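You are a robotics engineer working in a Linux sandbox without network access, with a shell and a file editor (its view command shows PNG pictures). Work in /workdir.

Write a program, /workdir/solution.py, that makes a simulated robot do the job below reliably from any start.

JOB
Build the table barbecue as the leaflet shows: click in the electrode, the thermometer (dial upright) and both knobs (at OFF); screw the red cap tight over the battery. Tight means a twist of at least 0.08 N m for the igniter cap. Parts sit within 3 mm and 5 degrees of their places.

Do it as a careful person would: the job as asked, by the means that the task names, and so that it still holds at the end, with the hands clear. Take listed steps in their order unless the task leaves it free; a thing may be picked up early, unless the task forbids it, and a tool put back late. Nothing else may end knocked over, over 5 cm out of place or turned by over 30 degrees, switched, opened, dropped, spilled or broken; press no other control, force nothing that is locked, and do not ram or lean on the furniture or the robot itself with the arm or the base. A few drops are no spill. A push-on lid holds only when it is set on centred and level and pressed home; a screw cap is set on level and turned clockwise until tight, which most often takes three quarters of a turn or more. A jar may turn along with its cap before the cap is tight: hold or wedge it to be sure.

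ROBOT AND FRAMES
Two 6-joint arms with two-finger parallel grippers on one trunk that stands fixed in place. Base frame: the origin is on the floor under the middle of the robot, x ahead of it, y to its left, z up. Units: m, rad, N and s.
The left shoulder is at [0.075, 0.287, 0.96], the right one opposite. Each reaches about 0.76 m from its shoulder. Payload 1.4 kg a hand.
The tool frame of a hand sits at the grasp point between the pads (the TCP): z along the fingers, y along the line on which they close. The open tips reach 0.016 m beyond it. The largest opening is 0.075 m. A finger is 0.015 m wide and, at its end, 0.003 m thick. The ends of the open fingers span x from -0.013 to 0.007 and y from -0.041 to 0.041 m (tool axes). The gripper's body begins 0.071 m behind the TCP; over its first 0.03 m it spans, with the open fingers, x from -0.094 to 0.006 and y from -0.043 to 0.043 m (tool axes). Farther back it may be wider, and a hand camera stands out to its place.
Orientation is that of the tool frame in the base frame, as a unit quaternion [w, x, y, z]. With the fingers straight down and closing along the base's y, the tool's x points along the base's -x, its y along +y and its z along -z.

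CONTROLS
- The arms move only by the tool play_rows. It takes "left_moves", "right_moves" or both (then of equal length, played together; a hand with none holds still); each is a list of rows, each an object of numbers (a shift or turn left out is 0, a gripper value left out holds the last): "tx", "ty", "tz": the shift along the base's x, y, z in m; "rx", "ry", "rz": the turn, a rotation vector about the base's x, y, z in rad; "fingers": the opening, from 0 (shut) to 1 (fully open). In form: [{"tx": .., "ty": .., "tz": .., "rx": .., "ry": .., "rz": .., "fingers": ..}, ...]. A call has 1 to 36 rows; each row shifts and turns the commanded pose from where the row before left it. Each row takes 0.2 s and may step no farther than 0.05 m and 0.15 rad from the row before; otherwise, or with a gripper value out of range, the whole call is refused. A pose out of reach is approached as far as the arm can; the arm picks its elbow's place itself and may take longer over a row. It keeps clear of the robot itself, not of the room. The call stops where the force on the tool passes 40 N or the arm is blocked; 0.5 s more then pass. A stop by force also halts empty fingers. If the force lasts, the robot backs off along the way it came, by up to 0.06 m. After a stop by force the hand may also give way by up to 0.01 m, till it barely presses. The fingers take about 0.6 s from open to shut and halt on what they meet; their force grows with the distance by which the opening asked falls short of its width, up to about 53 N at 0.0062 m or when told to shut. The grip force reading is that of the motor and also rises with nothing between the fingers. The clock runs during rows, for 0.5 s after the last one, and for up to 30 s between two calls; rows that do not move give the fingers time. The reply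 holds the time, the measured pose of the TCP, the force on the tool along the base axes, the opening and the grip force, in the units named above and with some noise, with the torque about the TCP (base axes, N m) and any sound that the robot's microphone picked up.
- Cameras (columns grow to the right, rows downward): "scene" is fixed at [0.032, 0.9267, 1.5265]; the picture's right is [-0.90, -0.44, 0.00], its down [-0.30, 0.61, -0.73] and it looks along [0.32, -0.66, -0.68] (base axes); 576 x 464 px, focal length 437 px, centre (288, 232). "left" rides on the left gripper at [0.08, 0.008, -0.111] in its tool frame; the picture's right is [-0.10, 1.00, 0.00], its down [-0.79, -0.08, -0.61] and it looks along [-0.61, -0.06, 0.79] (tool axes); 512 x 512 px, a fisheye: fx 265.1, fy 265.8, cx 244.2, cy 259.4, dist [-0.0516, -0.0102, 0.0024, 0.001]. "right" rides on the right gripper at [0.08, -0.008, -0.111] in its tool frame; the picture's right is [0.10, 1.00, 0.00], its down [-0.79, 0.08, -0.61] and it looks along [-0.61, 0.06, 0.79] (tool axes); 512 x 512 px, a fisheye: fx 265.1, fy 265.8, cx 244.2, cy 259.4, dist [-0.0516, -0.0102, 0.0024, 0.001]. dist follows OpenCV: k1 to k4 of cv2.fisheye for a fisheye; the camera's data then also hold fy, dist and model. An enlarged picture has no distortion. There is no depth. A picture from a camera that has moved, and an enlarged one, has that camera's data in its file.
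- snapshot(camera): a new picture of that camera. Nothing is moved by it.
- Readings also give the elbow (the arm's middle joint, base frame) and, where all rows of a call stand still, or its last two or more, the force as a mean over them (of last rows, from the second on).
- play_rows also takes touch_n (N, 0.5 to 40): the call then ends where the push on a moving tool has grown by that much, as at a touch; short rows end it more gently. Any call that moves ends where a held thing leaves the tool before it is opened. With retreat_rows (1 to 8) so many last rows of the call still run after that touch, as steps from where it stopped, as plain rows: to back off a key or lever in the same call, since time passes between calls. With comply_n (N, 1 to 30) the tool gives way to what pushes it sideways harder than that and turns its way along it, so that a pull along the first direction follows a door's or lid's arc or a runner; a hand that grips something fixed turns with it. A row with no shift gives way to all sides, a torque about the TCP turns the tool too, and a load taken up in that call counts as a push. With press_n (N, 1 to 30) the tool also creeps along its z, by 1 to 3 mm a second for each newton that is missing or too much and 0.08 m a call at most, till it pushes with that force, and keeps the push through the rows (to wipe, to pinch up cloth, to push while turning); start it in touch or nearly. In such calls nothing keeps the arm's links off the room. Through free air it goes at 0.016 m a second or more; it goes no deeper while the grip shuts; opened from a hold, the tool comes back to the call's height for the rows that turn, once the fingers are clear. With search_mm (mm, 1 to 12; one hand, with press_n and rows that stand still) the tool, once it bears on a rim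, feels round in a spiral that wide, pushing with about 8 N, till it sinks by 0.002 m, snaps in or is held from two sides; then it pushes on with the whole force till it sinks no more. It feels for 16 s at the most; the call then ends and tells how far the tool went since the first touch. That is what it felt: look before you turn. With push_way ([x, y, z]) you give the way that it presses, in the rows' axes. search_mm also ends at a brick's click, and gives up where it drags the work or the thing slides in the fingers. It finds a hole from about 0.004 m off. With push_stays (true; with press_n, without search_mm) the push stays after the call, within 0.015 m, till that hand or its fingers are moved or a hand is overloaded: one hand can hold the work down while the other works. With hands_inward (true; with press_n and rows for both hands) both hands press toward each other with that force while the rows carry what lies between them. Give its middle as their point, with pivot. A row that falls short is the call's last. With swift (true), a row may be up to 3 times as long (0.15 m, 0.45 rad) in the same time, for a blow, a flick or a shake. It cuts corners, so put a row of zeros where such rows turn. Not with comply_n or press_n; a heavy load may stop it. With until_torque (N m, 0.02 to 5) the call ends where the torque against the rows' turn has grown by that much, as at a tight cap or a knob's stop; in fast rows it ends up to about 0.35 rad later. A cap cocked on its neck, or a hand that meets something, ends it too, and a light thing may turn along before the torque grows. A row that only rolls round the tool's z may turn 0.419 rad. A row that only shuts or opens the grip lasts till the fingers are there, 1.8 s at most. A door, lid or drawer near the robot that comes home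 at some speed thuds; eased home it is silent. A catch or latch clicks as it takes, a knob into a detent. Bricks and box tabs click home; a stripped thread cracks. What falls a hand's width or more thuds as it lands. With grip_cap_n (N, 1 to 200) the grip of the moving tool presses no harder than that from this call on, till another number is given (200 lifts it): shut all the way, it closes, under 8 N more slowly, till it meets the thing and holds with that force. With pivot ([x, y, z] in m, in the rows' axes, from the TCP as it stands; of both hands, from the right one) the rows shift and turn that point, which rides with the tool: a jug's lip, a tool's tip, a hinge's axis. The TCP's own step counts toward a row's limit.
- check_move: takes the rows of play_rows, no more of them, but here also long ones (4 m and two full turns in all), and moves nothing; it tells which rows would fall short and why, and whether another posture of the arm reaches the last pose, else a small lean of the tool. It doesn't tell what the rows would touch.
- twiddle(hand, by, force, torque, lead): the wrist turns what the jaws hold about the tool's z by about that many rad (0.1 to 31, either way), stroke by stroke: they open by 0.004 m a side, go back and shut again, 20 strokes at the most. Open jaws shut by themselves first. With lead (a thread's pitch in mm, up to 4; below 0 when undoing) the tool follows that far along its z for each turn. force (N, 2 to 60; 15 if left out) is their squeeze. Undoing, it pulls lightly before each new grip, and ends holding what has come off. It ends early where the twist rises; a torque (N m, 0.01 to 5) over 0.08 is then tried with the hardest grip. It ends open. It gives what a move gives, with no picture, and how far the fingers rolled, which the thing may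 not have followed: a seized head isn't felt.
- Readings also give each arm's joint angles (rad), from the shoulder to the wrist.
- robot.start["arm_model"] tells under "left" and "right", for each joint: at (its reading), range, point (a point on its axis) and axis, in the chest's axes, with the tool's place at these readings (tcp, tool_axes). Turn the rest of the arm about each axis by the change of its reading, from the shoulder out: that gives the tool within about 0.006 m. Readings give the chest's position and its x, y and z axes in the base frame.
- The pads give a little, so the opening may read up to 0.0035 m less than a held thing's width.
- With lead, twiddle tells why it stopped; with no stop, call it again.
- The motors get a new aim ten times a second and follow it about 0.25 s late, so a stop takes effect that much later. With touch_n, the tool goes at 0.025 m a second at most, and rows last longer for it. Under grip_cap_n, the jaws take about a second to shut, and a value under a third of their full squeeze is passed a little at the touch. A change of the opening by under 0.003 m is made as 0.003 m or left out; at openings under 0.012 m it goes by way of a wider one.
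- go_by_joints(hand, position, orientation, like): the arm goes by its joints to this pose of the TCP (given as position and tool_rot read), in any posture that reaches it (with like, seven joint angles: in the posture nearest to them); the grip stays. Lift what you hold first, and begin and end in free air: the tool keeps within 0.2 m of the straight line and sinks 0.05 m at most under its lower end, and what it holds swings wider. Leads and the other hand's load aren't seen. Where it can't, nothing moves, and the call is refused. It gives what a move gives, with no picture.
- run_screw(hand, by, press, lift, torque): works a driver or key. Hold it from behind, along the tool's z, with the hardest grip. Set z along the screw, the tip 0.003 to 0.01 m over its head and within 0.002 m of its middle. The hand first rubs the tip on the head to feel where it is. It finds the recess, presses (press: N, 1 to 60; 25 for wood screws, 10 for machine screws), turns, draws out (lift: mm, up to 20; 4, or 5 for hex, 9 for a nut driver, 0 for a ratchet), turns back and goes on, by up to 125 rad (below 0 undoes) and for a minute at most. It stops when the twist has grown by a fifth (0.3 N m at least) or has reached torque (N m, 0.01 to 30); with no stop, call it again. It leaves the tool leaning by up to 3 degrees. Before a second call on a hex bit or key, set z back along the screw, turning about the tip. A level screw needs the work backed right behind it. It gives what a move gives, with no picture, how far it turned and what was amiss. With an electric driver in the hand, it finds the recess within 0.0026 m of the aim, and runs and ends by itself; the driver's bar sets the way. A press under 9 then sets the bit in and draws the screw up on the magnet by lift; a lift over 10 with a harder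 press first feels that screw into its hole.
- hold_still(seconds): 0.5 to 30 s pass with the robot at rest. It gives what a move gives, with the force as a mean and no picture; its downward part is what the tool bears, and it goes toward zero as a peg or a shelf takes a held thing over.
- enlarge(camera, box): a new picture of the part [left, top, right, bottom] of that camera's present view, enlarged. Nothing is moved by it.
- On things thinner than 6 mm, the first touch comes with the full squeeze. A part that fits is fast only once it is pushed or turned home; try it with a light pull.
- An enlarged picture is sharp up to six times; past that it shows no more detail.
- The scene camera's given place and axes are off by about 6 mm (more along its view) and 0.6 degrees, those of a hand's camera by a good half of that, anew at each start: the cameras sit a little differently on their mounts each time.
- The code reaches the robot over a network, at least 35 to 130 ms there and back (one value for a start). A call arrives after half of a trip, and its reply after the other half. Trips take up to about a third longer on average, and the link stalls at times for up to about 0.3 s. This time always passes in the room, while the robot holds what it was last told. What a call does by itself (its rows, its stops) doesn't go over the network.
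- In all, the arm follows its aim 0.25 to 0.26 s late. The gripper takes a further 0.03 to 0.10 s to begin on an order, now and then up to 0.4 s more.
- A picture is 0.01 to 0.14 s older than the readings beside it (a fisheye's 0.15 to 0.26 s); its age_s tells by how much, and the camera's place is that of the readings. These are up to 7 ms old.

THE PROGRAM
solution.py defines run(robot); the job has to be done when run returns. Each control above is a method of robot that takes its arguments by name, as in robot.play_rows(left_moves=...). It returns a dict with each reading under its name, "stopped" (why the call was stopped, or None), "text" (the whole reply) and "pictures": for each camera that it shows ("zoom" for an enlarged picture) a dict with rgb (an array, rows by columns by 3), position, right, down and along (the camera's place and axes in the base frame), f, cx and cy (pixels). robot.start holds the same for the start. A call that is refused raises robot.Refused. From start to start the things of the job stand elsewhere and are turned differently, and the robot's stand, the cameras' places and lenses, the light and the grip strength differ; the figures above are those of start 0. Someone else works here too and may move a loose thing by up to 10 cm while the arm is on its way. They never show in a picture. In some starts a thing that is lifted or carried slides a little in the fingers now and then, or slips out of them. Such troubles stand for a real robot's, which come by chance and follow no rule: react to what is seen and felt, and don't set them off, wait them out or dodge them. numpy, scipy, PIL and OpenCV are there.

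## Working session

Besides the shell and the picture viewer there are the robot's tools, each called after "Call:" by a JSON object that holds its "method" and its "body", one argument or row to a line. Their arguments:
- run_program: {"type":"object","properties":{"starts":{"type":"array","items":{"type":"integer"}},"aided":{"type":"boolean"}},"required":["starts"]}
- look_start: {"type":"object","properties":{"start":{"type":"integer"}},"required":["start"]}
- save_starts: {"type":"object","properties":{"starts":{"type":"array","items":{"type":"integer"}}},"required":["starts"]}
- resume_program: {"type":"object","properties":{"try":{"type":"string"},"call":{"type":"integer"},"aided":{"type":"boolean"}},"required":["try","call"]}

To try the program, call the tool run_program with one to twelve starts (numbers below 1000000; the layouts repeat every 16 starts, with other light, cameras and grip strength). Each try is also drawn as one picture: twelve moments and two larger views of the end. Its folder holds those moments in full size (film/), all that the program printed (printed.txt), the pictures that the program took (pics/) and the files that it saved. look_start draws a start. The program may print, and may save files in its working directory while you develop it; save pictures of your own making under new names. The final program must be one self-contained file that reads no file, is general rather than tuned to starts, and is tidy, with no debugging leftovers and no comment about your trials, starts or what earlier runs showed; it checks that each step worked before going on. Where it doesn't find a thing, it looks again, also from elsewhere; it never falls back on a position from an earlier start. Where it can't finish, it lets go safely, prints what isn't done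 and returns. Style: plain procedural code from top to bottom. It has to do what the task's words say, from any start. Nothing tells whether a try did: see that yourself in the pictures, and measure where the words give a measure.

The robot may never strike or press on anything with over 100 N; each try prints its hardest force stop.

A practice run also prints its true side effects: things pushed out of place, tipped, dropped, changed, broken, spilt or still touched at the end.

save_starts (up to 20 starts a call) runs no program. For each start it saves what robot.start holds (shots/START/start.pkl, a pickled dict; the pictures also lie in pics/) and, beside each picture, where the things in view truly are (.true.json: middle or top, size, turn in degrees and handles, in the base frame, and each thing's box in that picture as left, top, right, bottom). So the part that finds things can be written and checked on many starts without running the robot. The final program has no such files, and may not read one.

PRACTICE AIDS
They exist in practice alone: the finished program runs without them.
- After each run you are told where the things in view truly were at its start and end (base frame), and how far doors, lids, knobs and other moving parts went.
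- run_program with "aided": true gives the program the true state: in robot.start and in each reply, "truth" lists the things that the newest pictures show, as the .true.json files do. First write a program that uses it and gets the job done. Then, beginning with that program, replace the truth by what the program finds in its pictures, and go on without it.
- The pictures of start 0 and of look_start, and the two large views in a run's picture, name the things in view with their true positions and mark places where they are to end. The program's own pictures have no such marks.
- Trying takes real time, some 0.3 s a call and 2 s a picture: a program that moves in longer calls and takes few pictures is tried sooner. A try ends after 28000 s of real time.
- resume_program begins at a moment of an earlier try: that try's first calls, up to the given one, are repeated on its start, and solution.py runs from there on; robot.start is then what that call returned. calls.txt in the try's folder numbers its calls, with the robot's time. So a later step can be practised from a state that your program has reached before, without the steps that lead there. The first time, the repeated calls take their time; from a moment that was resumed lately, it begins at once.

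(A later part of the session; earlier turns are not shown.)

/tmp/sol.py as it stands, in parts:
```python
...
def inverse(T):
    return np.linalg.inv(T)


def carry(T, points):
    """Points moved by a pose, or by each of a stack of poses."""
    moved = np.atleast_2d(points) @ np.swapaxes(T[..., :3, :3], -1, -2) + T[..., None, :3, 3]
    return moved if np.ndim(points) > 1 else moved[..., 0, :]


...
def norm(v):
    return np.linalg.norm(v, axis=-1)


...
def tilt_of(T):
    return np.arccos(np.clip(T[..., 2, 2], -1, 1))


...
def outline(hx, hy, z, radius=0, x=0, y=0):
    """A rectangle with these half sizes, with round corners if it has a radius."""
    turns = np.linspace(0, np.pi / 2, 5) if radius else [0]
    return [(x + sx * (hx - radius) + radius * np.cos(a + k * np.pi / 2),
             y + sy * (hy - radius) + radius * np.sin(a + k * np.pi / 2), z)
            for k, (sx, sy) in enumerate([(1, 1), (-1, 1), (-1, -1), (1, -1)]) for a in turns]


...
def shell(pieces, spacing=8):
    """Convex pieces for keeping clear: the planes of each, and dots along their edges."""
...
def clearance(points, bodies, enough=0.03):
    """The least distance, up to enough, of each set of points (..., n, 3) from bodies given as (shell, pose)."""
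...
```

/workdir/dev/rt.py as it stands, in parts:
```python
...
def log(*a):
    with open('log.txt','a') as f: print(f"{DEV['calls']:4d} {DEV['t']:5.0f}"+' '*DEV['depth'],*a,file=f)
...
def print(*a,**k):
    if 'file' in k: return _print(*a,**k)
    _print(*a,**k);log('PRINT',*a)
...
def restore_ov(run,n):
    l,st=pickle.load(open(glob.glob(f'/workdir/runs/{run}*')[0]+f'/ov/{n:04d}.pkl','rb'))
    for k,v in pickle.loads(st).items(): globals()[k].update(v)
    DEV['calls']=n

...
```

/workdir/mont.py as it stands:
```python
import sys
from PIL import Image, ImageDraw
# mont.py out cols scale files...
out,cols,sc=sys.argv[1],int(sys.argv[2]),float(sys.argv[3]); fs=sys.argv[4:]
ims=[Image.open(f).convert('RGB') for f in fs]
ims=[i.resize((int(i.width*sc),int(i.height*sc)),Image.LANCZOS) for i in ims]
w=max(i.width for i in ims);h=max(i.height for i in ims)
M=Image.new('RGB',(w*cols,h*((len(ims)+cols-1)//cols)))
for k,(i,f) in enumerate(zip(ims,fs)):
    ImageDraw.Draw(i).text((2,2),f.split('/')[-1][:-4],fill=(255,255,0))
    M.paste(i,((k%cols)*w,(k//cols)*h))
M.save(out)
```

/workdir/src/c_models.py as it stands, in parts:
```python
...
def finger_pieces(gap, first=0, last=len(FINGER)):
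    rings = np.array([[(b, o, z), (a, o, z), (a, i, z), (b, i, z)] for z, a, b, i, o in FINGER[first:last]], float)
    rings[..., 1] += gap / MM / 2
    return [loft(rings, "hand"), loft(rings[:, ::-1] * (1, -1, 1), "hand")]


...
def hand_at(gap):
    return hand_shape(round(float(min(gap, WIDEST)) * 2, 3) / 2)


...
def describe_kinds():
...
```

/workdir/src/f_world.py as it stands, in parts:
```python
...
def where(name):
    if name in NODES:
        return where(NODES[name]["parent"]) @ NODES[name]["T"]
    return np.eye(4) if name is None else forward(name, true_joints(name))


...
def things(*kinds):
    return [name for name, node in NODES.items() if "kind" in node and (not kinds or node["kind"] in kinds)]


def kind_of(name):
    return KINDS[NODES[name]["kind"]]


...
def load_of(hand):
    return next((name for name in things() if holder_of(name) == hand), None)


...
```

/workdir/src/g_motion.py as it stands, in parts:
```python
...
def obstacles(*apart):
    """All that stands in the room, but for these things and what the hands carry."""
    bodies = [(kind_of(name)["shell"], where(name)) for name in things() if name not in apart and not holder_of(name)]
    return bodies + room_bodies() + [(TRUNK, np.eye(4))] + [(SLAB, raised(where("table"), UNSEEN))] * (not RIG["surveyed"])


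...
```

```bash
cd /workdir; cat src/c_models.py
```

```text
# ---------------------------------------------------------------- the hand's shape, in the tool's axes

# z, then the edges in x, then the inner and the outer face beyond half the opening
FINGER = [(-65, -89.3, 6, 4.1, 23.4), (-55, -81.2, 6.1, 3.5, 24.9), (-40, -54.2, 6.2, 2.6, 18.9),
          (-25, -39.1, 6.3, 1.6, 12.5), (-12, -28.1, 6.4, 0.8, 7.3), (0, -17.4, 6.5, 0.5, 5.25), (14, -4, 6.5, 0.1, 3),
          (16, -3, 4.5, 0, 2.2)]
WIDEST = 0.075
WRIST_PIECES = [block(-44, 0, 50, 43, -101, -66, "hand"), lathe([(31, -215), (31, -101)], "hand", -44, sides=8),
                block(35, 0, 50, 8, -138, -124, "hand"), block(90, 0, 16, 22, -142, -106, "hand")]


def finger_pieces(gap, first=0, last=len(FINGER)):
    rings = np.array([[(b, o, z), (a, o, z), (a, i, z), (b, i, z)] for z, a, b, i, o in FINGER[first:last]], float)
    rings[..., 1] += gap / MM / 2
    return [loft(rings, "hand"), loft(rings[:, ::-1] * (1, -1, 1), "hand")]


@functools.cache
def hand_shape(gap):
    fingers = finger_pieces(gap, 0, 3) + finger_pieces(gap, 2, 5) + finger_pieces(gap, 4)
    body = shell(fingers + WRIST_PIECES, 18)
    body["dots"] = np.vstack([body["dots"][body["dots"][:, 2] < -0.03], shell(fingers[2:], 7)["dots"]])
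    return dict(mesh=solid(finger_pieces(gap) + WRIST_PIECES[:2]), shell=body,
                hull=body["dots"][ConvexHull(body["dots"]).vertices])


def hand_at(gap):
    return hand_shape(round(float(min(gap, WIDEST)) * 2, 3) / 2)


# ---------------------------------------------------------------- the things, each upright on z = 0


def tube(profile, paint, height, sides=16):
    return turned(lathe(profile, paint, sides=sides), rot_x(-np.pi / 2), (0, 0, height))


def firebox_pieces():
    """The panel is at -y; the origin lies under the middle of the box."""
    body = loft([outline(125.5, 81.4, 27, 10.4), outline(130.5, 86, 104, 12.4), outline(136, 91, 104, 16.4),
                 outline(136, 91, 108, 16.4), outline(130, 85, 108, 10.4), outline(130, 85, 115, 10.4),
                 outline(126, 81.1, 118, 6.4), outline(126, 81.1, 97.5, 6.4), outline(120, 75, 97.5, 1),
                 outline(120, 75, 29.5, 1)], ["green"] * 6 + ["grey"] * 3)
    walls = [block(0, 0, 126, 82, 0, 29.5, "green")]
    fittings = [block(0, -121.8, 125, 30.2, 46, 95, "green"),
                lathe([(10.7, 95), (10.7, 99.8), (7.3, 99.8), (7.3, 95)], "black", 0, -122, sides=16),
                lathe([(5.9, 29.5), (5.9, 39.3)], "steel", -52, 0, sides=16),
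                lathe([(2, 39.3), (2, 47), (1, 49)], "brass", -52, 0, sides=10)]
    for s in (-1, 1):
        walls += [loft([outline(3, 82, 29.5, 0, s * 123), outline(5.2, 86, 97.5, 0, s * 125.2)], "green"),
                  block(0, s * 80.5, 126, 5.5, 29.5, 97.5, "green"),
                  block(s * 128, 0, 2, 85, 97.5, 118, "green"), block(0, s * 83, 130, 2, 97.5, 118, "green"),
                  block(s * 131, 0, 5, 91, 103, 108, "green"), block(0, s * 86, 136, 5, 103, 108, "green")]
        fittings += [lathe([(2.6, 95), (2.6, 106.7), (1.4, 109.2)], "brass", s * 80, -122, sides=12),
                     lathe([(3.3, 41), (3.3, 48.6), (2.1, 51.6)], "brass", s * 80, -57, sides=12),
                     lathe([(2.25, 41), (2.25, 49.2), (1.1, 51.7)], "steel", s * 80, 57, sides=8),
                     block(0, s * 72.4, 120, 3.3, 68.6, 68.7, "steel")]
        for e in (-1, 1):
            fittings += [block(s * 80, e * 57.1, 10.8, 8.9, 29.5, 41, "grey"),
                         block(s * 25.9, 1.1 + e * 53.9, 6.4, 1.25, 29.5, 37.6, "steel"),
                         block(s * 31.1, 1.1 + e * 48.7, 1.25, 6.4, 29.5, 37.6, "steel")]
            fittings += [prism([(e * x, 81.4), (e * x - 3, 77.4), (e * x - 3, 68.7), (e * x + 3, 68.7), (e * x + 3, 77.4)],
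                               s * 72.4 - 3.3, s * 72.4 + 3.3, "steel") for x in (29.1, 50.9, 109.1)]
    return [body] + fittings, walls + fittings


def stand_pieces():
    foot = block(0, 0, 66.7, 215, 0, 89, "beech")
    leaflet = turned(block(0, 0, 1.5, 205, 0, 292.4, "paper"), rot_y(0.286), (-67, 0, 90))
    behind = prism([(-72, 0), (66, 0), (66, 375), (12, 375), (-72, 90)], -217, 217, "beech")
    return [foot, leaflet], [behind]


def rack_pieces():
    wood = block(0, 0, 25, 55, 0, 24, "beech")
    return [wood] + [lathe([(r, 24), (r, 24.1)], "black", 0, y, sides=12) for r, y in ((2.5, -29), (7, 31))], [wood]


def electrode_pieces():
    return ([lathe([(5.7, 0), (6.2, 0.6), (6.2, 20.8), (3, 23.9)], "white", sides=20),
             lathe([(1, 23.9), (1, 28.9)], "grey", sides=6)],
            [lathe([(6.4, 0), (6.4, 21), (1, 29)], "white", sides=12)])


def cup_pieces():
    def bowl(inset, floor, radius, angles):
        return [outline(28 - inset - radius * (1 - np.sin(a)), 49.8 - inset - radius * (1 - np.sin(a)),
                        floor + radius * (1 - np.cos(a)), 7.2 - inset - radius * (1 - np.sin(a))) for a in angles]

    bends = np.radians([0, 22, 45, 67, 90])
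    rim = [outline(28 - inset, 49.8 - inset, 22.6, 7.2 - inset) for inset in (0, 0.7)]
    return ([loft(bowl(0, 0, 5, bends) + rim + bowl(0.7, 1, 4, bends[::-1]), "steel")],
            [block(0, 0, 28, 49.8, 0, 22.6, "steel")])


def burner_pieces():
    """The brass end is at -y."""
    rings = [lathe([(9.7, 0), (9.7, 1.7), (inner, 1.7), (inner, 0)], "steel", 0, y, True, 16)
             for inner, y in ((4.6, -57), (3.1, 57))]
    body = tube([(6.1, -48), (8.2, -45.6), (8.9, -44.2), (8.9, -27.3), (8.2, -27.2), (8.2, 45.6), (6.1, 48)],
                ["brown", "brass", "brass", "brass", "brown", "brown"], 13)
    return (rings + [block(0, 0, 9.95, 48.6, 0, 3.5, "brown"), body],
            [block(0, 0, 10, 48.5, 0, 22, "brown"), block(0, 0, 9.7, 66.7, 0, 3, "steel")])


def tent_pieces():
    roof = [(0, 22), (-25, 9.6), (-25, 0), (-22.5, 0), (-22.5, 7), (0, 18.5), (22.5, 7), (22.5, 0), (25, 0), (25, 9.6)]
    points, faces, paint = prism(roof, -74, 74, "brown")
    ends = np.array([(0, 1, 4, 5), (1, 2, 3, 4), (5, 6, 9, 0), (6, 7, 8, 9)])
    faces = np.vstack([faces[:10], ends[:, ::-1], ends + 10])
    return [(points, faces, paint[:1] * len(faces))], [prism(roof[:3] + roof[-2:], -74, 74, "brown")]


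def grate_pieces():
    ends = [block(0, s * 76.3, 62, 3.2, 0, 13, "iron") for s in (-1, 1)]
    bars = [block(x, 0, 2.4, 73.1, 0.8, 12.8, "iron") for x in (-59.7, -48.4, -37, -11.4, 0, 11.4, 37, 48.4, 59.7)]
    top_lit = [PAINT_NUMBER["shade"]] * 5 + [PAINT_NUMBER["iron"]]
    shadows = [block(x, 0, 12, 75, 0.9, 1, "iron") for x in (-48.4, 0, 48.4)]
    groups = [block(x, 0, 13.8, 73.1, 0, 13, "iron") for x in (-48.4, 0, 48.4)]
    return [(points, faces, top_lit) for points, faces, _ in ends + bars] + shadows, ends + groups


def knob_pieces():
    """The white mark points along +y."""
    return ([lathe([(18, 0), (18, 4.5), (14.6, 5.5), (15, 21.9)], "black", sides=32),
             block(0, 7, 1.8, 6.1, 23.6, 23.7, "white")], [lathe([(18, 0), (18, 24)], "black", sides=12)])


def battery_pieces():
    return ([lathe([(7.1, 0), (7.1, 33.6), (7.1, 48.5)], ["blue", "steel"]),
             lathe([(2.75, 48.5), (2.75, 50.2)], "steel", sides=12)], [lathe([(7.3, 0), (7.3, 50)], "blue", sides=12)])


def cap_pieces():
    return [lathe([(14.7, 1.5), (14.7, 21.3)], "red", sides=32)], [lathe([(15.3, 0), (15.3, 24)], "red", sides=12)]


def hood_pieces():
    """The thermometer's hole is at -y."""
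    bends = np.radians([0, 15, 30, 45, 60, 72, 82, 89.9])
    dome = loft([outline(100.4 + 34.1 * np.cos(t) ** 0.8, 54.4 + 34.8 * np.cos(t) ** 0.8, 63.4 * np.sin(t) ** 0.9, 9 + 12 * t)
                 for t in bends], "green")
    grommet = lathe([(12.2, 63.4), (12.2, 67.7), (11.4, 68.8), (5, 68.8), (2.8, 66.5), (2.79, 66.5)],
                    ["green", "steel", "steel", "steel", "black"], 0, -38)
    handle = turned(prism([p[:2] for p in outline(9.9, 7.9, 0, 3.5, 12.4, 98)], -60.3, 60.3, "wood"), rot_z(np.pi / 2))
    posts = [lathe([(7.5, 63.4), (5, 69), (4.7, 90.2)], "steel", s * 48, 12.4, sides=12) for s in (-1, 1)]
    rough = loft([outline(135, 89.5, 0), outline(133, 88, 25), outline(122, 76, 54), outline(108, 62, 64)], "green")
    return [dome, grommet, handle] + posts, [rough, block(0, -38, 12, 12, 63, 69, "steel"), block(0, 12.4, 60.5, 10, 90, 106, "wood")] + posts


def thermometer_pieces():
    """The top of the dial is at +y."""
    arc = [(r * np.cos(a), r * np.sin(a)) for r, way in ((16.15, 1), (13.85, -1)) for a in np.linspace(0.79, 1.49, 4)[::way]]
    return ([lathe([(0.5, -0.8), (2.55, 3.2), (2.55, 24.25)], "steel", sides=12),
             lathe([(20, 24.25), (20, 34.25), (18.6, 36), (16.9, 36), (16.89, 36)], ["steel"] * 3 + ["black"], sides=32),
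             turned(block(7.6, 0, 6.1, 0.6, 36, 36.1, "red"), rot_z(-2.4)),
             lathe([(1.5, 36), (1.5, 36.15)], "white", sides=8),
             loft([[(x, y, z) for x, y in arc] for z in (36, 36.05)], "lime")],
            [lathe([(2.5, 0), (2.5, 24)], "steel", sides=6), lathe([(20.3, 24), (20.3, 36)], "steel", sides=16)])


def pad_middle(pitch, overlap):
    """The point of the pad that lies this far over the lowest point of a finger that is tipped by pitch."""
    x, z = np.meshgrid(np.arange(-14, 7, 0.2), np.arange(-10, 16.1, 0.2))
    levels, back, front = np.array(FINGER)[:, :3].T
    pad = np.stack([x, 0 * x, z], -1)[(x >= np.interp(z, levels, back)) & (x <= np.interp(z, levels, front))]
    heights = pad @ pointing(0, pitch)[2]
    return pad[abs(heights - heights.min() - overlap) < 0.2].mean(0) * MM


def grips(points, yaws, pitches, overlap, width, tilt=0, roll=0, price=0):
    """Ways to hold a thing by these points as it lies tilted by tilt; the fingertips pass the point by overlap."""
    ways = []
    for pitch in pitches:
        pad = pad_middle(pitch * DEG, overlap)
        for (point, extra), yaw in itertools.product(points, yaws):
            R = rot_y(-tilt * DEG) @ rot_x(roll * DEG) @ pointing(yaw * DEG, pitch * DEG)
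            point = np.array(point) * MM
            ways.append((pose(R, point - R @ pad), point, width * MM, price + extra + (pitch / 50) ** 2))
    return ways


def kind(pieces, turns=1, rests=(np.eye(4),)):
    """turns is the order of its symmetry about z; rests are the poses in which it can lie on the table."""
    return dict(mesh=solid(pieces[0]), shell=shell(pieces[1]), turns=turns, rests=rests, echoes=[])


def part(pieces, turns, ways, slack, squeeze, rests=(np.eye(4),)):
    """A thing to be handled: the ways to hold it, how much wider the fingers open, and their force."""
    facts = kind(pieces, turns, rests)
    tools, points, widths, costs = map(np.array, zip(*ways))
    return dict(facts, tools=tools, points=points, widths=widths, costs=costs, slack=slack * MM, squeeze=squeeze,
                shunned=np.zeros((2, len(costs))))


def lying(tilt, height, middle=0):
    return raised(pose(rot_y(tilt * DEG)), height * MM) @ shift(0, 0, -middle * MM)


def along(reach, height, price, count=5):
    return [((0, y, height), price * (y / reach) ** 2) for y in np.linspace(-reach, reach, count)]


# where a thing can be pinched whichever way up it lies: the points, the axis of the jaws (None: across a round
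# thing), the width and how far the fingertips pass the point
PINCHES = {"electrode": [([((0, 0, 12), 0)], None, 12, 4.6)], "battery": [([((0, 0, 25), 0)], None, 14, 5.5)],
           "cap": [([((0, 0, 12), 0)], None, 30, 7)], "knob": [([((0, 0, 15), 0)], None, 31, 7)],
           "thermometer": [([((0, 0, 30), 0)], None, 40, 4.8)],
           "cup": [(along(34, 13, 0.5), 0, 55, 6), ([((x, y, 11), 0) for x in (-26, 26) for y in (-15, 0, 15)], 2, 22.6, 6)],
           "burner": [(along(22, 4.8, 0.6), 0, 19.8, 3.6), (along(22, 10.6, 0.6), 2, 21.2, 5)],
           "tent": [(along(60, 5, 1.5), 0, 50, 3.5)]}
ROUND = 24
LEANS, AROUND, ALONG, ACROSS = range(-40, 51, 5), range(0, 360, 15), (0, 180), (90, 270)
KINDS = {}


def describe_kinds():
    upright = np.eye(4)
    dial = [((0, 0, 30), 0)]
    handle = [((x, 12.4, 98), (x / 15) ** 2) for x in (-10, 0, 10)]
    KINDS.update(
        firebox=kind(firebox_pieces()), stand=kind(stand_pieces()), rack=kind(rack_pieces()),
        electrode=part(electrode_pieces(), ROUND, grips([((0, 0, 14), 0)], [0], LEANS, 7, 12)
                       + grips([((0, 0, 12), 0)], ALONG, LEANS, 4.6, 12, 90), 12, 30, (upright, lying(90, 6, 12))),
        cup=part(cup_pieces(), 2, grips(along(24, 16, 0.5), [90], LEANS, 8, 55)
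                 + grips([((0, 48.5, 16), 0)], ALONG, LEANS, 6, 1, price=2), 14, 6),
        burner=part(burner_pieces(), 1, grips(along(22, 4.8, 0.6), ACROSS, LEANS, 3.6, 19.8), 14, 30),
        tent=part(tent_pieces(), 2, grips(along(68, 6, 4.1, 11), [90], LEANS, 4.8, 50), 14, 25),
        grate=part(grate_pieces(), 2, grips(along(10, 8, 1) + [((x, 0, 8), 3) for x in (-48.4, 48.4)], [90], LEANS, 6.5, 27.6),
                   15, 50),
        knob=part(knob_pieces(), 1, grips([((0, 0, 16), 0)], AROUND, range(-40, 41, 10), 7, 30), 14, 50),
        battery=part(battery_pieces(), ROUND, grips([((0, 0, 44), 0)], [0], range(-40, 66, 5), 5.5, 14)
                     + grips([((0, 0, 30), 0)], ALONG, LEANS, 5.5, 14, 90), 16, 25, (upright, lying(90, 7, 25))),
        cap=part(cap_pieces(), ROUND, grips([((0, 0, 16), 0)], [0], LEANS, 8, 30), 14, 20),
        hood=part(hood_pieces(), 1, grips(handle, ALONG, range(-60, 61, 5), 12, 19.6)
                  + grips(handle, ALONG, LEANS, 12, 23, roll=40, price=2), 20, 50),
        thermometer=part(thermometer_pieces(), ROUND, grips(dial, [0], range(-60, 76, 5), 6, 40)
                         + grips(dial, ALONG, range(-25, 16, 5), 7, 40, 90, price=1)
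                         + grips(dial, [0], LEANS, 4.8, 40, 180), 14, 30,
                         (lying(52, 0.9), lying(90, 20, 30), lying(180, 36))))
    KINDS["grate"]["echoes"] = [shift(s * x, s * y, 0) for x, y in MM * np.array([(48.4, 0), (11.4, 0), (4.8, 0), (0, 6.4)])
                                for s in (1, -1)]
    KINDS["tent"]["echoes"] = [shift(0, y * MM, 0) for y in (-18, -9, 9, 18)]
```

```bash
cd /workdir; cat src/b_mesh.py; W=170 ./lg 046_start52 573 625 | grep -vE 'see (firebox)' | cut -c1-150
```

```text
# ---------------------------------------------------------------- meshes (given in mm)

PAINTS = {"table": (140, 142, 140), "green": (62, 104, 76), "grey": (125, 130, 135), "steel": (135, 133, 128),
          "brass": (150, 115, 35), "black": (35, 36, 38), "iron": (50, 50, 52), "shade": (8, 8, 8),
          "white": (215, 215, 205),
          "red": (165, 45, 42), "blue": (30, 60, 125), "brown": (95, 82, 64), "wood": (110, 78, 60),
          "beech": (185, 140, 85), "hand": (58, 60, 64), "lime": (70, 150, 80), "paper": (215, 215, 205)}
PAINT_NUMBER = {name: i for i, name in enumerate(PAINTS)}


def tones(rgb):
    """Lightness and two tints on a log scale, so that steps do not depend on exposure or colour cast."""
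    v = np.log(np.asarray(rgb, np.float32) + 14)
    r, g, b = v[..., 0], v[..., 1], v[..., 2]
    return np.stack([(r + g + b) / 3, 2 * (r - g), 2 * (b - (r + g) / 2)], -1)


PAINT_TONES = tones(list(PAINTS.values()))


def loft(rings, paint, closed=False):
    """Skin over anticlockwise outlines; paint names one colour, or one for each band."""
    rings = np.asarray(rings, float)
    count, k = rings.shape[:2]
    bands = count if closed else count - 1
    paints = [paint] * bands if isinstance(paint, str) else paint
    faces = [(i * k + j, i * k + (j + 1) % k, (i + 1) % count * k + (j + 1) % k, (i + 1) % count * k + j)
             for i in range(bands) for j in range(k)]
    colours = [paints[i] for i in range(bands) for _ in range(k)]
    if not closed:
        for j in range((k - 1) // 2):
            quad = (j, j + 1, k - 2 - j, k - 1 - j)
            faces += [quad[::-1], tuple((count - 1) * k + q for q in quad)]
            colours += [paints[0], paints[-1]]
    return rings.reshape(-1, 3), np.array(faces), [PAINT_NUMBER[c] for c in colours]


def lathe(profile, paint, x=0, y=0, closed=False, sides=24):
    a = np.arange(sides) * 2 * np.pi / sides
    return loft([np.c_[x + r * np.cos(a), y + r * np.sin(a), np.full(sides, z)] for r, z in profile], paint, closed)


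def outline(hx, hy, z, radius=0, x=0, y=0):
    """A rectangle with these half sizes, with round corners if it has a radius."""
    turns = np.linspace(0, np.pi / 2, 5) if radius else [0]
    return [(x + sx * (hx - radius) + radius * np.cos(a + k * np.pi / 2),
             y + sy * (hy - radius) + radius * np.sin(a + k * np.pi / 2), z)
            for k, (sx, sy) in enumerate([(1, 1), (-1, 1), (-1, -1), (1, -1)]) for a in turns]


def block(x, y, hx, hy, z0, z1, paint):
    return loft([outline(hx, hy, z0, 0, x, y), outline(hx, hy, z1, 0, x, y)], paint)


def prism(section, y0, y1, paint):
    """An anticlockwise (x, z) section drawn out along y."""
    return loft([[(x, y, z) for x, z in section] for y in (y1, y0)], paint)


def turned(piece, R, offset=(0, 0, 0)):
    return piece[0] @ R.T + offset, piece[1], piece[2]


def solid(pieces):
    """One mesh in metres, with its edges; an edge is marked where the surface folds or changes colour."""
    starts = np.cumsum([0] + [len(p[0]) for p in pieces])
    points = np.vstack([p[0] for p in pieces]) * MM
    faces = np.vstack([p[1] + s for p, s in zip(pieces, starts)])
    paint = np.concatenate([p[2] for p in pieces])
    corners = points[faces]
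    normals = unit(np.cross(corners[:, 2] - corners[:, 0], corners[:, 3] - corners[:, 1]))
    sides = {}
    for f, quad in enumerate(faces.tolist()):
        for a, b in zip(quad, quad[1:] + quad[:1]):
            if a != b:
                sides.setdefault((min(a, b), max(a, b)), []).append(f)
    edges = np.array([(a, b, f[0], f[-1]) for (a, b), f in sides.items()])
    f, g = edges[:, 2], edges[:, 3]
    marked = ((normals[f] * normals[g]).sum(1) < 0.85) | (paint[f] != paint[g])
    return dict(points=points, faces=faces, paint=paint, normals=normals, edges=edges, marked=marked)


def shell(pieces, spacing=8):
    """Convex pieces for keeping clear: the planes of each, and dots along their edges."""
    planes = [np.unique(ConvexHull(points * MM).equations.round(5), axis=0) for points, _, _ in pieces]
    dots = [np.linspace(points[a], points[b], 2 + int(norm(points[a] - points[b]) / spacing))
            for points, faces, _ in pieces for quad in faces for a, b in zip(quad, np.roll(quad, 1)) if a < b]
    dots = np.vstack(dots) * MM
    kept = np.unique(np.rint(dots / (0.3 * spacing * MM)), axis=0, return_index=True)[1]
    return dict(planes=np.vstack(planes).astype(np.float32), starts=np.cumsum([0] + [len(p) for p in planes[:-1]]),
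                dots=dots[kept], low=dots.min(0), high=dots.max(0))


def clearance(points, bodies, enough=0.03):
    """The least distance, up to enough, of each set of points (..., n, 3) from bodies given as (shell, pose)."""
    flat = points.reshape(-1, 3).astype(np.float32)
    least = np.full(len(flat), enough, np.float32)
    for body, T in bodies:
        corners = carry(T, np.stack(np.meshgrid(*zip(body["low"], body["high"])), -1).reshape(-1, 3))
        near, back = np.arange(len(flat)), inverse(T).astype(np.float32)
        for k in (2, 1, 0):
            column = flat[near, k]
            near = near[(column < corners[:, k].max() + enough) & (column > corners[:, k].min() - enough)]
        for first in range(0, len(near), 4000):
            some = near[first:first + 4000]
            heights = body["planes"][:, :3] @ carry(back, flat[some]).T + body["planes"][:, 3:]
            least[some] = np.minimum(least[some], np.maximum.reduceat(heights, body["starts"]).min(0))
    return least.reshape(points.shape[:-1]).min(-1)


 573 868 see tent 2 573 Z True 0.74 105 -0.0 0.2 0.3 |-0.4 -0.0 0.1
 573 868 see tent 2 572 W True 0.69 107 -0.0 0.2 0.4 |-0.1 0.1 -0.0
 573 868 SEAT tent 2 believed -1.1 0.0 0.4 |-1.2 0.7 -0.0 true [-1.3 -0.6 0.] tilt 0 yaw -180
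 573 868 friction [0.6 4.4 0.2 5. 4.2 5.5] [1.2 3.4 1.2 5. 4.2 4.5]
 573 868 SAVE put tent 2 real 583
 573 868 TAKE tent 1 left cost 1.3
 573 868 TRAVEL left [596. -57. 785.] tilt 45
 577 877 see tent 1 577 W True 0.72 141 2.0 0.7 2.8 |-0.1 -0.2 0.2
 578 877 see tent 1 578 Z True 0.69 202 0.1 0.0 0.2 |0.0 -0.0 0.1
 579 879 > [1.3 -2.2 -2.8] did [3.7 -2.7 -1.1] at [2.3 -0.4 1.9] F [-4. 3.5 1.2] 
 579 879 home_in 1 calls [-1.4 2.3 2.9] -> [2.3 -0.4 1.9] rot [-0.8 -0.8 0.7]
 581 880 see tent 1 581 Z True 0.58 202 0.4 -0.5 1.1 |0.0 -0.1 -0.0
 582 882 > [-0.3 -0.5 2.7] did [-0.7 -2.7 4.1] at [-0.3 -2.2 1.] F [2.3 -1.7 -1.3] 
 583 883 > [0.2 1.8 -0.8] did [-0.6 1. -0.3] at [-0.9 -1.2 0.7] F [4.4 -3.6 -1.1] 
 584 884 > [0.7 0.9 -0.5] did [-0.1 1.7 -2.] at [-1. 0.5 -1.3] F [0.8 -0.7 0.2] 
 584 884 home_in 3 calls [0.4 0.6 -3.1] -> [-1. 0.5 -1.3] rot [0.3 0.1 -0.5]
 585 886 > [0.6 -0.3 -4.] did [0.7 -0.3 -3.1] at [-0.4 0.2 7.6] F [-4.4 2.9 1.5] 
 586 887 > [0.2 -0.1 -4.] did [-0.6 0.2 -4.3] at [-0.9 0.4 3.3] F [-2. 1. 1.] 
 587 888 > [0.6 -0.3 -3.8] w [-1. 0. 0.] did [-0.1 -2.1 1.1] at [-1.1 -1.7 4.4] F [-2.5 0.6 8.2] 
 588 890 > [0. 0. 2.9] did [0.9 1.2 -0.2] at [-0.1 -0.4 4.2] F [2.4 -2.2 -1.4] 
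 588 890 lower 4 calls [-1. 0.5 10.7] -> [-0.1 -0.4 4.2] rot [0.2 -0.1 -0.6]
 588 890 TROUBLE take the hand does not get down to it
 588 890 PRINT tent: the hand does not get down to it
 588 890 RECOVER tent
 588 890 BACK_OFF left
 594 898 TRAVEL left [500. 216. 986.] tilt 11
 596 901 see stand 596 W True 0.88 112 -0.5 -1.1 1.5 |0.1 -0.1 -0.3
 596 901 stand now [3.2 -3.] missing 0
 596 901 TAKE tent 1 left cost 2.4
 596 901 TRAVEL left [597. -57. 785.] tilt 45
 599 908 see tent 1 599 W True 0.72 143 1.5 0.5 2.3 |-0.1 -0.1 0.1
 600 908 see tent 1 600 Z True 0.69 199 0.1 0.0 0.2 |0.0 -0.0 0.0
 601 909 > [-2. -1.1 -1.3] did [-1.4 -0.6 -1.4] at [1. 0.7 0.1] F [-1.5 1.3 1.2] 
 601 909 home_in 1 calls [2.3 1.3 1.5] -> [1. 0.7 0.1] rot [0. -0.4 0.]
 603 911 see tent 1 603 Z True 0.61 207 -0.2 -1.2 0.4 |-0.1 -0.0 -0.1
 603 911 home_in 0 calls [0.3 0.5 1.4] -> [0.3 0.5 1.4] rot [-0.2 0.1 -0.2]
 604 913 > [-0.2 -0.3 -4.] did [-0.1 0.4 -5.1] at [0.1 0.9 8.3] F [-3.5 3. 0.9] 
 605 914 > [-0.1 -0.6 -4.] did [-0.3 -1.1 -4.1] at [-0.2 -0.2 4.2] F [-4.1 3.2 1.] 
 606 915 > [0.1 0.1 -4.] w [-1. 0. 0.] did [-0. -1.5 -1.7] at [-0.2 -1.7 2.6] F [-1.4 0.1 3.2] 
 607 916 > [0.1 1. -3.1] w [-0.6 0. 0.] did [0.3 -0.5 0.4] at [0.1 -2.1 3.] F [-3.9 0.5 7.] 
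 608 918 > [0. 0. 3.8] did [0.6 1. 1.2] at [0.7 -1.1 4.2] F [3.1 -3.1 -1.1] 
 608 918 lower 5 calls [0.3 0.5 13.4] -> [0.7 -1.1 4.2] rot [-0.3 -0.1 -0.2]
 608 918 TROUBLE take the hand does not get down to it
 608 918 PRINT tent: the hand does not get down to it
 608 918 RECOVER tent
 608 918 BACK_OFF left
 614 926 TRAVEL left [499. 220. 986.] tilt 11
 616 929 see stand 616 W True 0.88 108 -0.3 -0.5 1.8 |0.1 -0.1 -0.2
 616 929 stand now [3.2 -3.] missing 0
 616 929 TAKE tent 3 right cost 2.4
 616 929 TRAVEL right [603. -142. 786.] tilt 30
 616 929 TRAVEL left [220. 480. 970.] tilt 0
 620 942 see tent 3 620 W True 0.73 164 0.1 -0.8 0.5 |-0.0 0.1 -0.3
 621 942 see tent 3 621 Z True 0.74 165 -0.1 0.0 0.3 |-0.0 0.0 -0.0
 621 942 home_in 0 calls [-0.1 -0.8 -0.3] -> [-0.1 -0.8 -0.3] rot [-0.1 -0.4 0.2]
 623 943 see tent 3 623 Z True 0.74 176 -0.2 0.4 0.2 |0.0 0.1 -0.0
 624 945 > [-1.5 -0.2 0.1] did [0.6 0.3 0.7] at [2.5 0.5 0.6] F [2.9 0.6 -1.2] 
 625 946 > [-2.1 -0.5 -0.5] did [-3. -1.2 -1.] at [-0.5 -0.7 -0.3] F [4.5 1.2 -0.9] 
 625 946 home_in 2 calls [1.9 0.3 -0.1] -> [-0.5 -0.7 -0.3] rot [0. 0.2 0.2]
```

```bash
cd /workdir; cat > dev/t63.py <<'E'
import sys
exec(open('/workdir/dev/rt.py').read())
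describe_kinds()
def dense(gap,sp=1.5):
    f=finger_pieces(gap,0,3)+finger_pieces(gap,2,5)+finger_pieces(gap,4)
    return shell(f+WRIST_PIECES,sp)['dots']
for n in map(int,sys.argv[3:]):
    restore_ov(sys.argv[1],n);h=sys.argv[2];g=ARMS[h]['gap'];d=dense(g);T=where(h);b=obstacles()
    c=clearance(carry(T,d)[:,None],b);k=c.argmin()
    print(n,'dense',c[k]/MM,'tool',d[k]/MM,'box',carry(inverse(where('firebox'))@T,d[k])/MM,'sparse',clearance(carry(T,hand_at(g)['shell']['dots']),b)/MM, 'tcp',carry(inverse(where('firebox')),T[:3,3])/MM,'tilt',180-tilt_of(T)/DEG)
E
python dev/t63.py 046_start52 left 361 375 392 405 512
```

```text
361 dense 5.618423 tool [-78.6  33.8 -53.6] box [-44.9 -76.2 123.6] sparse 7.1936545 tcp [-79.1  -0.9  65.7] tilt 3.327236572604562
375 dense 5.0015745 tool [-78.6 -33.8 -53.6] box [-113.9  -76.9  123. ] sparse 6.5693555 tcp [-79.4  -1.5  65.3] tilt 3.1816152248409537
392 dense 5.327314 tool [-77.3  33.5 -52.9] box [-47.  -75.7 122.7] sparse 6.979674 tcp [-79.2  -0.2  66.5] tilt 2.4946626393129065
405 dense 4.978865 tool [-78.6  33.8 -53.6] box [-45.7 -77.  123. ] sparse 6.5186915 tcp [-79.9  -1.   66.1] tilt 2.459185857122236
512 dense 7.1932373 tool [  6. -43. -66.] box [-124.3   33.9  125.2] sparse 7.1932373 tcp [-80.6  22.7  60.3] tilt 4.731964292997191
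```

```bash
cd /workdir; cat > dev/t64.py <<'E'
import sys,re
exec(open('/workdir/dev/rt.py').read())
describe_kinds()
def dense(gap,sp=2):
    f=finger_pieces(gap,0,3)+finger_pieces(gap,2,5)+finger_pieces(gap,4)
    return shell(f+WRIST_PIECES,sp)['dots']
kindn=sys.argv[1]
for d in sorted(glob.glob('/workdir/runs/04[2-9]_*')+glob.glob('/workdir/runs/0[5-9]?_*')):
    if not os.path.exists(d+'/log.txt'): continue
    L=open(d+'/log.txt').read().split('\n')
    for i,l in enumerate(L):
        if 'MAKE_FAST '+kindn in l:
            n=int(l.split()[0])
            try: restore_ov(os.path.basename(d),n)
            except Exception as e: continue
            for m in things(): NODES[m].setdefault('astray',False)
            h=[h for h in HANDS if load_of(h)][0];g=ARMS[h]['gap'];D=dense(g);T=where(h);B=inverse(where('firebox'))
            out=[]
            for nm,b in [('box',[(kind_of('firebox')['shell'],where('firebox'))]),('ele',[(kind_of('electrode')['shell'],where('electrode'))])]:
                c=clearance(carry(T,D)[:,None],b);k=c.argmin();out+=[nm,'%.1f'%(c[k]/MM),np.rint(D[k]/MM)]
            print(os.path.basename(d),n,h[0],'tcp',np.rint(carry(B,T[:3,3])/MM),'x',(B@T)[:3,0],*out)
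E
python dev/t64.py burner | cut -c1-200
```

```text
043_start48 303 l tcp [ 81. -16.  58.] x [-0.  -1.  -0.2] box 3.9 [  6. -43. -66.] ele 30.0 [ -94.  -43. -101.]
043_start48 382 l tcp [-80. -16.  58.] x [ 0.  -1.  -0.1] box 5.0 [  6.  43. -66.] ele 6.5 [-19. -15.  -1.]
045_start50 364 l tcp [ 81. -21.  58.] x [-0.  -1.  -0.2] box 3.7 [  6. -43. -66.] ele 30.0 [ -94.  -43. -101.]
045_start50 447 l tcp [-80. -23.  57.] x [ 0.  -1.  -0.1] box 4.9 [  6.  43. -66.] ele 6.4 [-20. -15.  -3.]
045_start51 323 l tcp [80. -4. 59.] x [ 0.  -0.9 -0.4] box 2.2 [  6. -43. -70.] ele 30.0 [ -94.  -43. -101.]
045_start51 403 l tcp [-79.  -4.  59.] x [-0.  -0.9 -0.3] box 4.0 [  6.  43. -66.] ele 6.0 [ -5. -15.   0.]
046_start52 288 l tcp [79.  5. 63.] x [ 0.1  0.9 -0.4] box 12.6 [  6.  43. -66.] ele 30.0 [ -94.  -43. -101.]
046_start52 512 l tcp [-81.  23.  60.] x [-0.   1.  -0.1] box 7.2 [  6. -43. -66.] ele 8.4 [-19.  15.  -1.]
046_start53 219 r tcp [ 79. -18.  60.] x [-0.  -0.9 -0.5] box 3.5 [-10. -43. -66.] ele 30.0 [ -94.  -43. -101.]
046_start53 304 l tcp [-79. -22.  58.] x [ 0.  -1.  -0.1] box 5.5 [  6.  43. -66.] ele 6.4 [-20. -15.  -3.]
```

```bash
cd /workdir; ls runs/046_start52/pics | grep -E '^0?(375|392)' ; python mont.py v/a.png 2 1 runs/046_start52/ov/0375.png runs/046_start52/ov/0512.png; ls runs/046_start52/film | head -30
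```

```text
392_left.json
392_left.png
00_0s.png
01_57s.png
02_134s.png
03_216s.png
04_336s.png
05_532s.png
06_808s.png
07_994s.png
08_1226s.png
09_1512s.png
10_2060s.png
11_2325s.png
```

View /workdir/v/a.png

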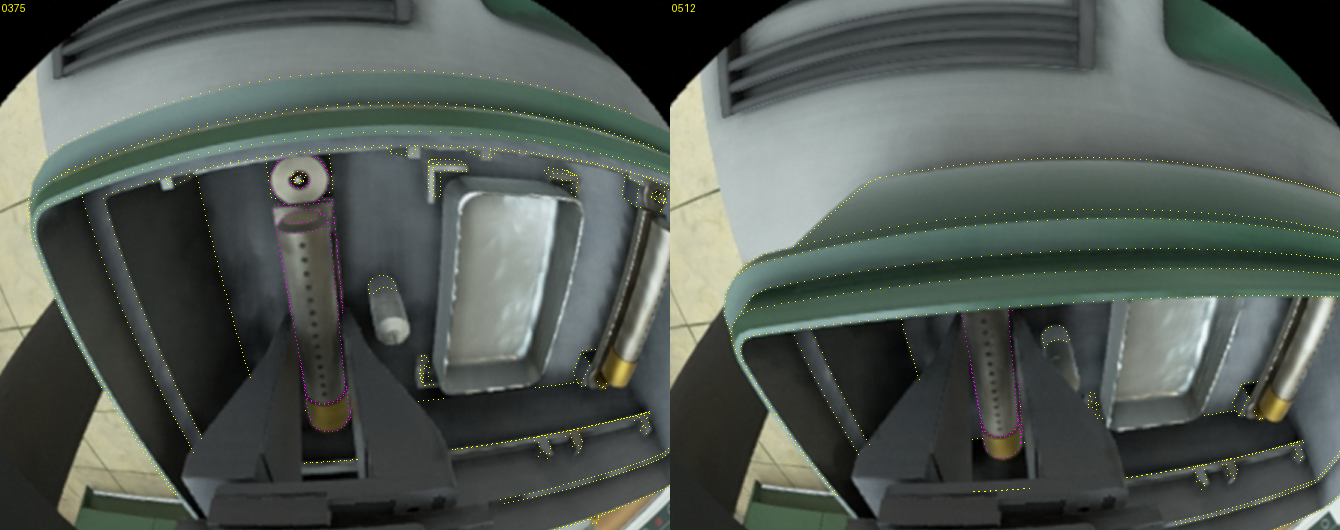

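```bash
cd /workdir; cat > dev/t65.py <<'E'
import sys,re
exec(open('/workdir/dev/rt.py').read())
describe_kinds()
rim=np.array(outline(126,81.1,118,6.4))*MM
rim=np.vstack([np.linspace(a,b,max(2,int(norm(a-b)/.002))) for a,b in zip(rim,np.roll(rim,1,0))])
rows=[]
for d in sorted(glob.glob('/workdir/runs/04[0-9]_*')):
    if not os.path.exists(d+'/log.txt'): continue
    L=open(d+'/log.txt').read().split('\n')
    ns=sorted({int(l.split()[0]) for l in L if 'SEAT' in l and any(k in l for k in('burner','cup','electrode','tent'))})
    for n in ns:
        try: restore_ov(os.path.basename(d),n)
        except Exception as e: continue
        hs=[h for h in HANDS if load_of(h)]
        if not hs: continue
        h=hs[0];g=ARMS[h]['gap'];P=carry(inverse(where(h))@where('firebox'),rim)/MM
        P=P[(abs(P[:,1])<g/MM/2+22)&(abs(P[:,1])>g/MM/2)&(P[:,0]<-30)]
        if not len(P): continue
        back=np.interp(P[:,2],[f[0] for f in FINGER],[f[1] for f in FINGER])
        k=(back-P[:,0]).argmin()
        if P[k,2]<-25 and back[k]-P[k,0]<32: rows.append((os.path.basename(d),n,load_of(h),np.rint(P[k]),round(back[k]-P[k,0]),ARMS[h]['force'][2].round(1)))
for r in sorted(rows,key=lambda r:r[4])[:30]: print(*r)
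E
python dev/t65.py
```

```text
042_start44 609 tent 3 [-32.  46. -34.] -16 1.7
042_start38 527 tent 2 [-32.  46. -31.] -14 5.2
042_start44 561 tent 2 [-30. -45. -28.] -12 1.9
041_start33 659 tent 3 [-31. -45. -28.] -10 2.0
043_start48 560 tent 2 [-30. -46. -26.] -10 1.2
042_start38 392 burner 2 [-76.  31. -48.] 7 3.0
040_start32 229 cup [-91. -48. -53.] 13 -0.5
042_start38 344 burner 1 [-83. -31. -49.] 13 1.3
046_start52 375 burner 2 [-83. -29. -48.] 13 3.1
046_start52 405 burner 2 [-82.  31. -48.] 13 0.6
046_start52 440 burner 2 [-80.  31. -47.] 13 2.7
046_start52 392 burner 2 [-83.  30. -48.] 14 1.4
046_start52 418 burner 2 [-81.  31. -47.] 14 3.1
046_start52 361 burner 2 [-83.  30. -48.] 15 7.4
042_start38 148 cup [-105.   48.  -69.] 16 3.5
043_start48 216 cup [-93. -48. -52.] 16 2.0
046_start52 428 burner 2 [-83.  31. -47.] 16 6.6
042_start38 226 burner 2 [-98.  30. -54.] 18 2.9
043_start48 382 burner 2 [-100.   31.  -55.] 20 5.4
046_start52 442 burner 2 [-80. -30. -43.] 20 -1.4
046_start52 452 burner 2 [-84.  31. -45.] 20 -0.0
046_start52 420 burner 2 [-81.  31. -43.] 21 -1.3
040_start32 311 burner 1 [-91.  30. -47.] 24 2.3
046_start52 434 burner 2 [-81. -30. -41.] 24 0.4
042_start38 370 burner 2 [-73.  31. -34.] 25 0.3
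042_start38 378 burner 2 [-73.  30. -34.] 25 -1.0
042_start44 347 burner 2 [-100.   31.  -52.] 25 -0.3
042_start38 137 cup [-105.  -49.  -54.] 26 -1.1
042_start38 382 burner 2 [-75.  29. -34.] 26 -1.8
042_start38 374 burner 2 [-76.  30. -35.] 27 -1.4
```

```bash
cd /workdir; W=150 ./lg 042_start38 335 400 | grep -E 'SEAT|lower|FEED|MAKE|TRAVEL|TROUBLE'; W=150 ./lg 046_start52 384 392 | grep -E '>'; python - <<'E'
import pickle,numpy as np
r=pickle.load(open('/workdir/runs/046_start52/rec.pkl','rb'))
for c,n,k,rep in r:
    if c in(359,360,371,372,373,374,389,390,391,402,403,404,415,416,417,425,426,427) and n=='play_rows':
        print(c,rep['left_mean force'] if 'left_mean force' in rep else rep['left_force'],rep['left_wrist_torque'],rep['left_finger_gap'])
E
```

```text
 335 514 SEAT burner 1 believed 0.1 0.7 13.9 |0.2 -0.0 -0.2 true [-0.7 0.3 15.] tilt 0 yaw 0
 343 524 lower 8 calls [0.7 -0.1 17.9] -> [-0.4 0.4 3.7] rot [0.1 0.6 -0.2]
 344 524 SEAT burner 1 believed -0.2 -0.2 -0.4 |-0.5 0.1 -0.3 true [-0.7 -0.7 1.] tilt 0 yaw -1
 347 531 CHECK_SEATED burner 1
 349 531 SEAT burner 1 believed -0.4 -0.2 -0.2 |1.2 -1.4 -0.4 true [-0.7 -0.7 1.] tilt 0 yaw -1
 349 531 TRAVEL left [446. 171. 890.] tilt 18
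 361 550 lower 3 calls [-0.7 0.2 12.8] -> [1.3 -0.7 0.5] rot [0.2 0.8 -0.5]
 365 555 TRAVEL left [447. 173. 889.] tilt 9
 367 556 SEAT burner 2 believed 1.4 1.3 91.2 |0.4 -0.0 0.1 true [0.5 0.8 93.] tilt 0 yaw 0
 368 556 SEAT burner 2 believed 1.4 1.1 91.3 |0.4 -0.2 0.1 true [0.5 0.8 93.] tilt 0 yaw 0
 370 561 SEAT burner 2 believed 0.1 1.5 14.3 |0.3 0.0 -0.1 true [-0.6 1.7 16.] tilt 0 yaw 0
 374 565 SEAT burner 2 believed -1.1 -2.2 13.2 |0.0 0.3 -0.0 true [-1.4 -2.3 15.] tilt 0 yaw 0
 378 569 SEAT burner 2 believed 0.5 1.9 14.2 |0.4 0.3 -0.3 true [-0.6 1.7 15.] tilt 0 yaw 0
 382 573 SEAT burner 2 believed 0.2 -0.0 14.1 |0.2 0.3 -0.3 true [-0.5 -0.3 15.] tilt 0 yaw 0
 391 584 lower 9 calls [-0. -0.1 18.1] -> [0.1 0.1 4.5] rot [0.5 0.4 -0.4]
 392 584 SEAT burner 2 believed -0.1 -0.0 0.1 |-0.5 0.6 -0.3 true [-0.5 0.7 1.] tilt 0 yaw 0
 395 591 CHECK_SEATED burner 2
 397 591 SEAT burner 2 believed 0.1 -0.5 -0.5 |0.3 -0.5 0.2 true [-0.5 0.7 1.] tilt 0 yaw 0
 397 591 TRAVEL left [488. -10. 788.] tilt 20
 384 623 > [-0.2 -0.7 -0.3] did [0. -0.1 -0.] at [0.3 0.9 0.4] F [2.6 -0.5 -1.2] 
 385 624 > [-0.2 -0.7 -0.3] did [-0.8 -0.5 0.3] at [-0.4 0.5 0.7] F [2.3 -0.5 -1.3] 
 385 624 home_in 3 calls [1.7 0.4 -0.1] -> [-0.4 0.5 0.7] rot [-0. -0.6 -0.5]
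 386 624 home_in 0 calls [-0.3 0.7 0.7] -> [-0.3 0.7 0.7] rot [-0. -0.7 -0.4]
 387 626 > [0.2 -0.4 -2.5] did [-0.7 0.3 -4.1] at [-0.9 1. 14.6] F [-1.9 0.7 -0.1] 
 388 628 > [0.6 -0.6 -2.5] did [0.3 -1.8 -2.6] at [-0.6 -0.8 12.] F [-2.8 0.6 0.1] 
 389 629 > [0.4 0.5 -2.5] did [-0.2 0.6 -1.9] at [-0.8 -0.1 10.1] F [-0.3 0.1 0.7] 
 390 630 > [0.5 0.1 -2.5] w [-0.6 0. 0.] did [-0.3 1.1 -0.] at [-1.1 0.9 10.1] F [-3.9 1.6 8.5] 
 391 631 > [0. 0. 1.1] did [0. -0.9 0.2] at [-1.1 0. 10.3] F [-0.1 -0.4 1.4] 
 391 631 lower 5 calls [-0.3 0.7 18.7] -> [-1.1 0. 10.3] rot [0.1 0.7 -0.8]
359 [-2.85, -0.15, 0.18] [0.01, -0.03, -0.06] 0.0189
360 [-0.57, 0.24, 7.37] [-0.7, -0.31, -0.17] 0.0189
371 [-2.22, 0.42, 0.43] [-0.05, 0.02, -0.01] 0.0189
372 [0.1, 0.6, 4.24] [-0.42, 0.13, -0.02] 0.0189
373 [-0.76, 1.45, 8.08] [-0.75, 0.03, -0.14] 0.0189
374 [1.73, 0.99, 3.06] [-0.32, 0.06, -0.03] 0.0189
389 [-0.35, 0.09, 0.7] [0.01, 0.0, 0.04] 0.0189
390 [-3.91, 1.59, 8.51] [-0.68, -0.36, -0.07] 0.0189
391 [-0.13, -0.41, 1.45] [-0.06, -0.03, 0.04] 0.0189
402 [-3.83, 0.95, 2.67] [-0.34, -0.16, -0.09] 0.0189
403 [-0.66, 1.09, 9.35] [-0.84, -0.4, -0.13] 0.0189
404 [1.01, 0.19, 0.62] [-0.03, 0.02, -0.04] 0.0189
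415 [-3.03, 1.03, 1.39] [-0.18, -0.11, -0.04] 0.0189
416 [-4.1, 1.7, 7.21] [-0.64, -0.36, -0.05] 0.0189
417 [0.38, -0.02, 3.11] [-0.31, -0.16, -0.02] 0.0189
425 [-1.49, -0.71, 1.25] [-0.07, 0.02, 0.03] 0.0189
426 [-1.34, -0.98, 0.58] [0.04, 0.02, 0.02] 0.0189
427 [0.03, -0.22, 6.62] [-0.58, -0.29, -0.04] 0.0189
```

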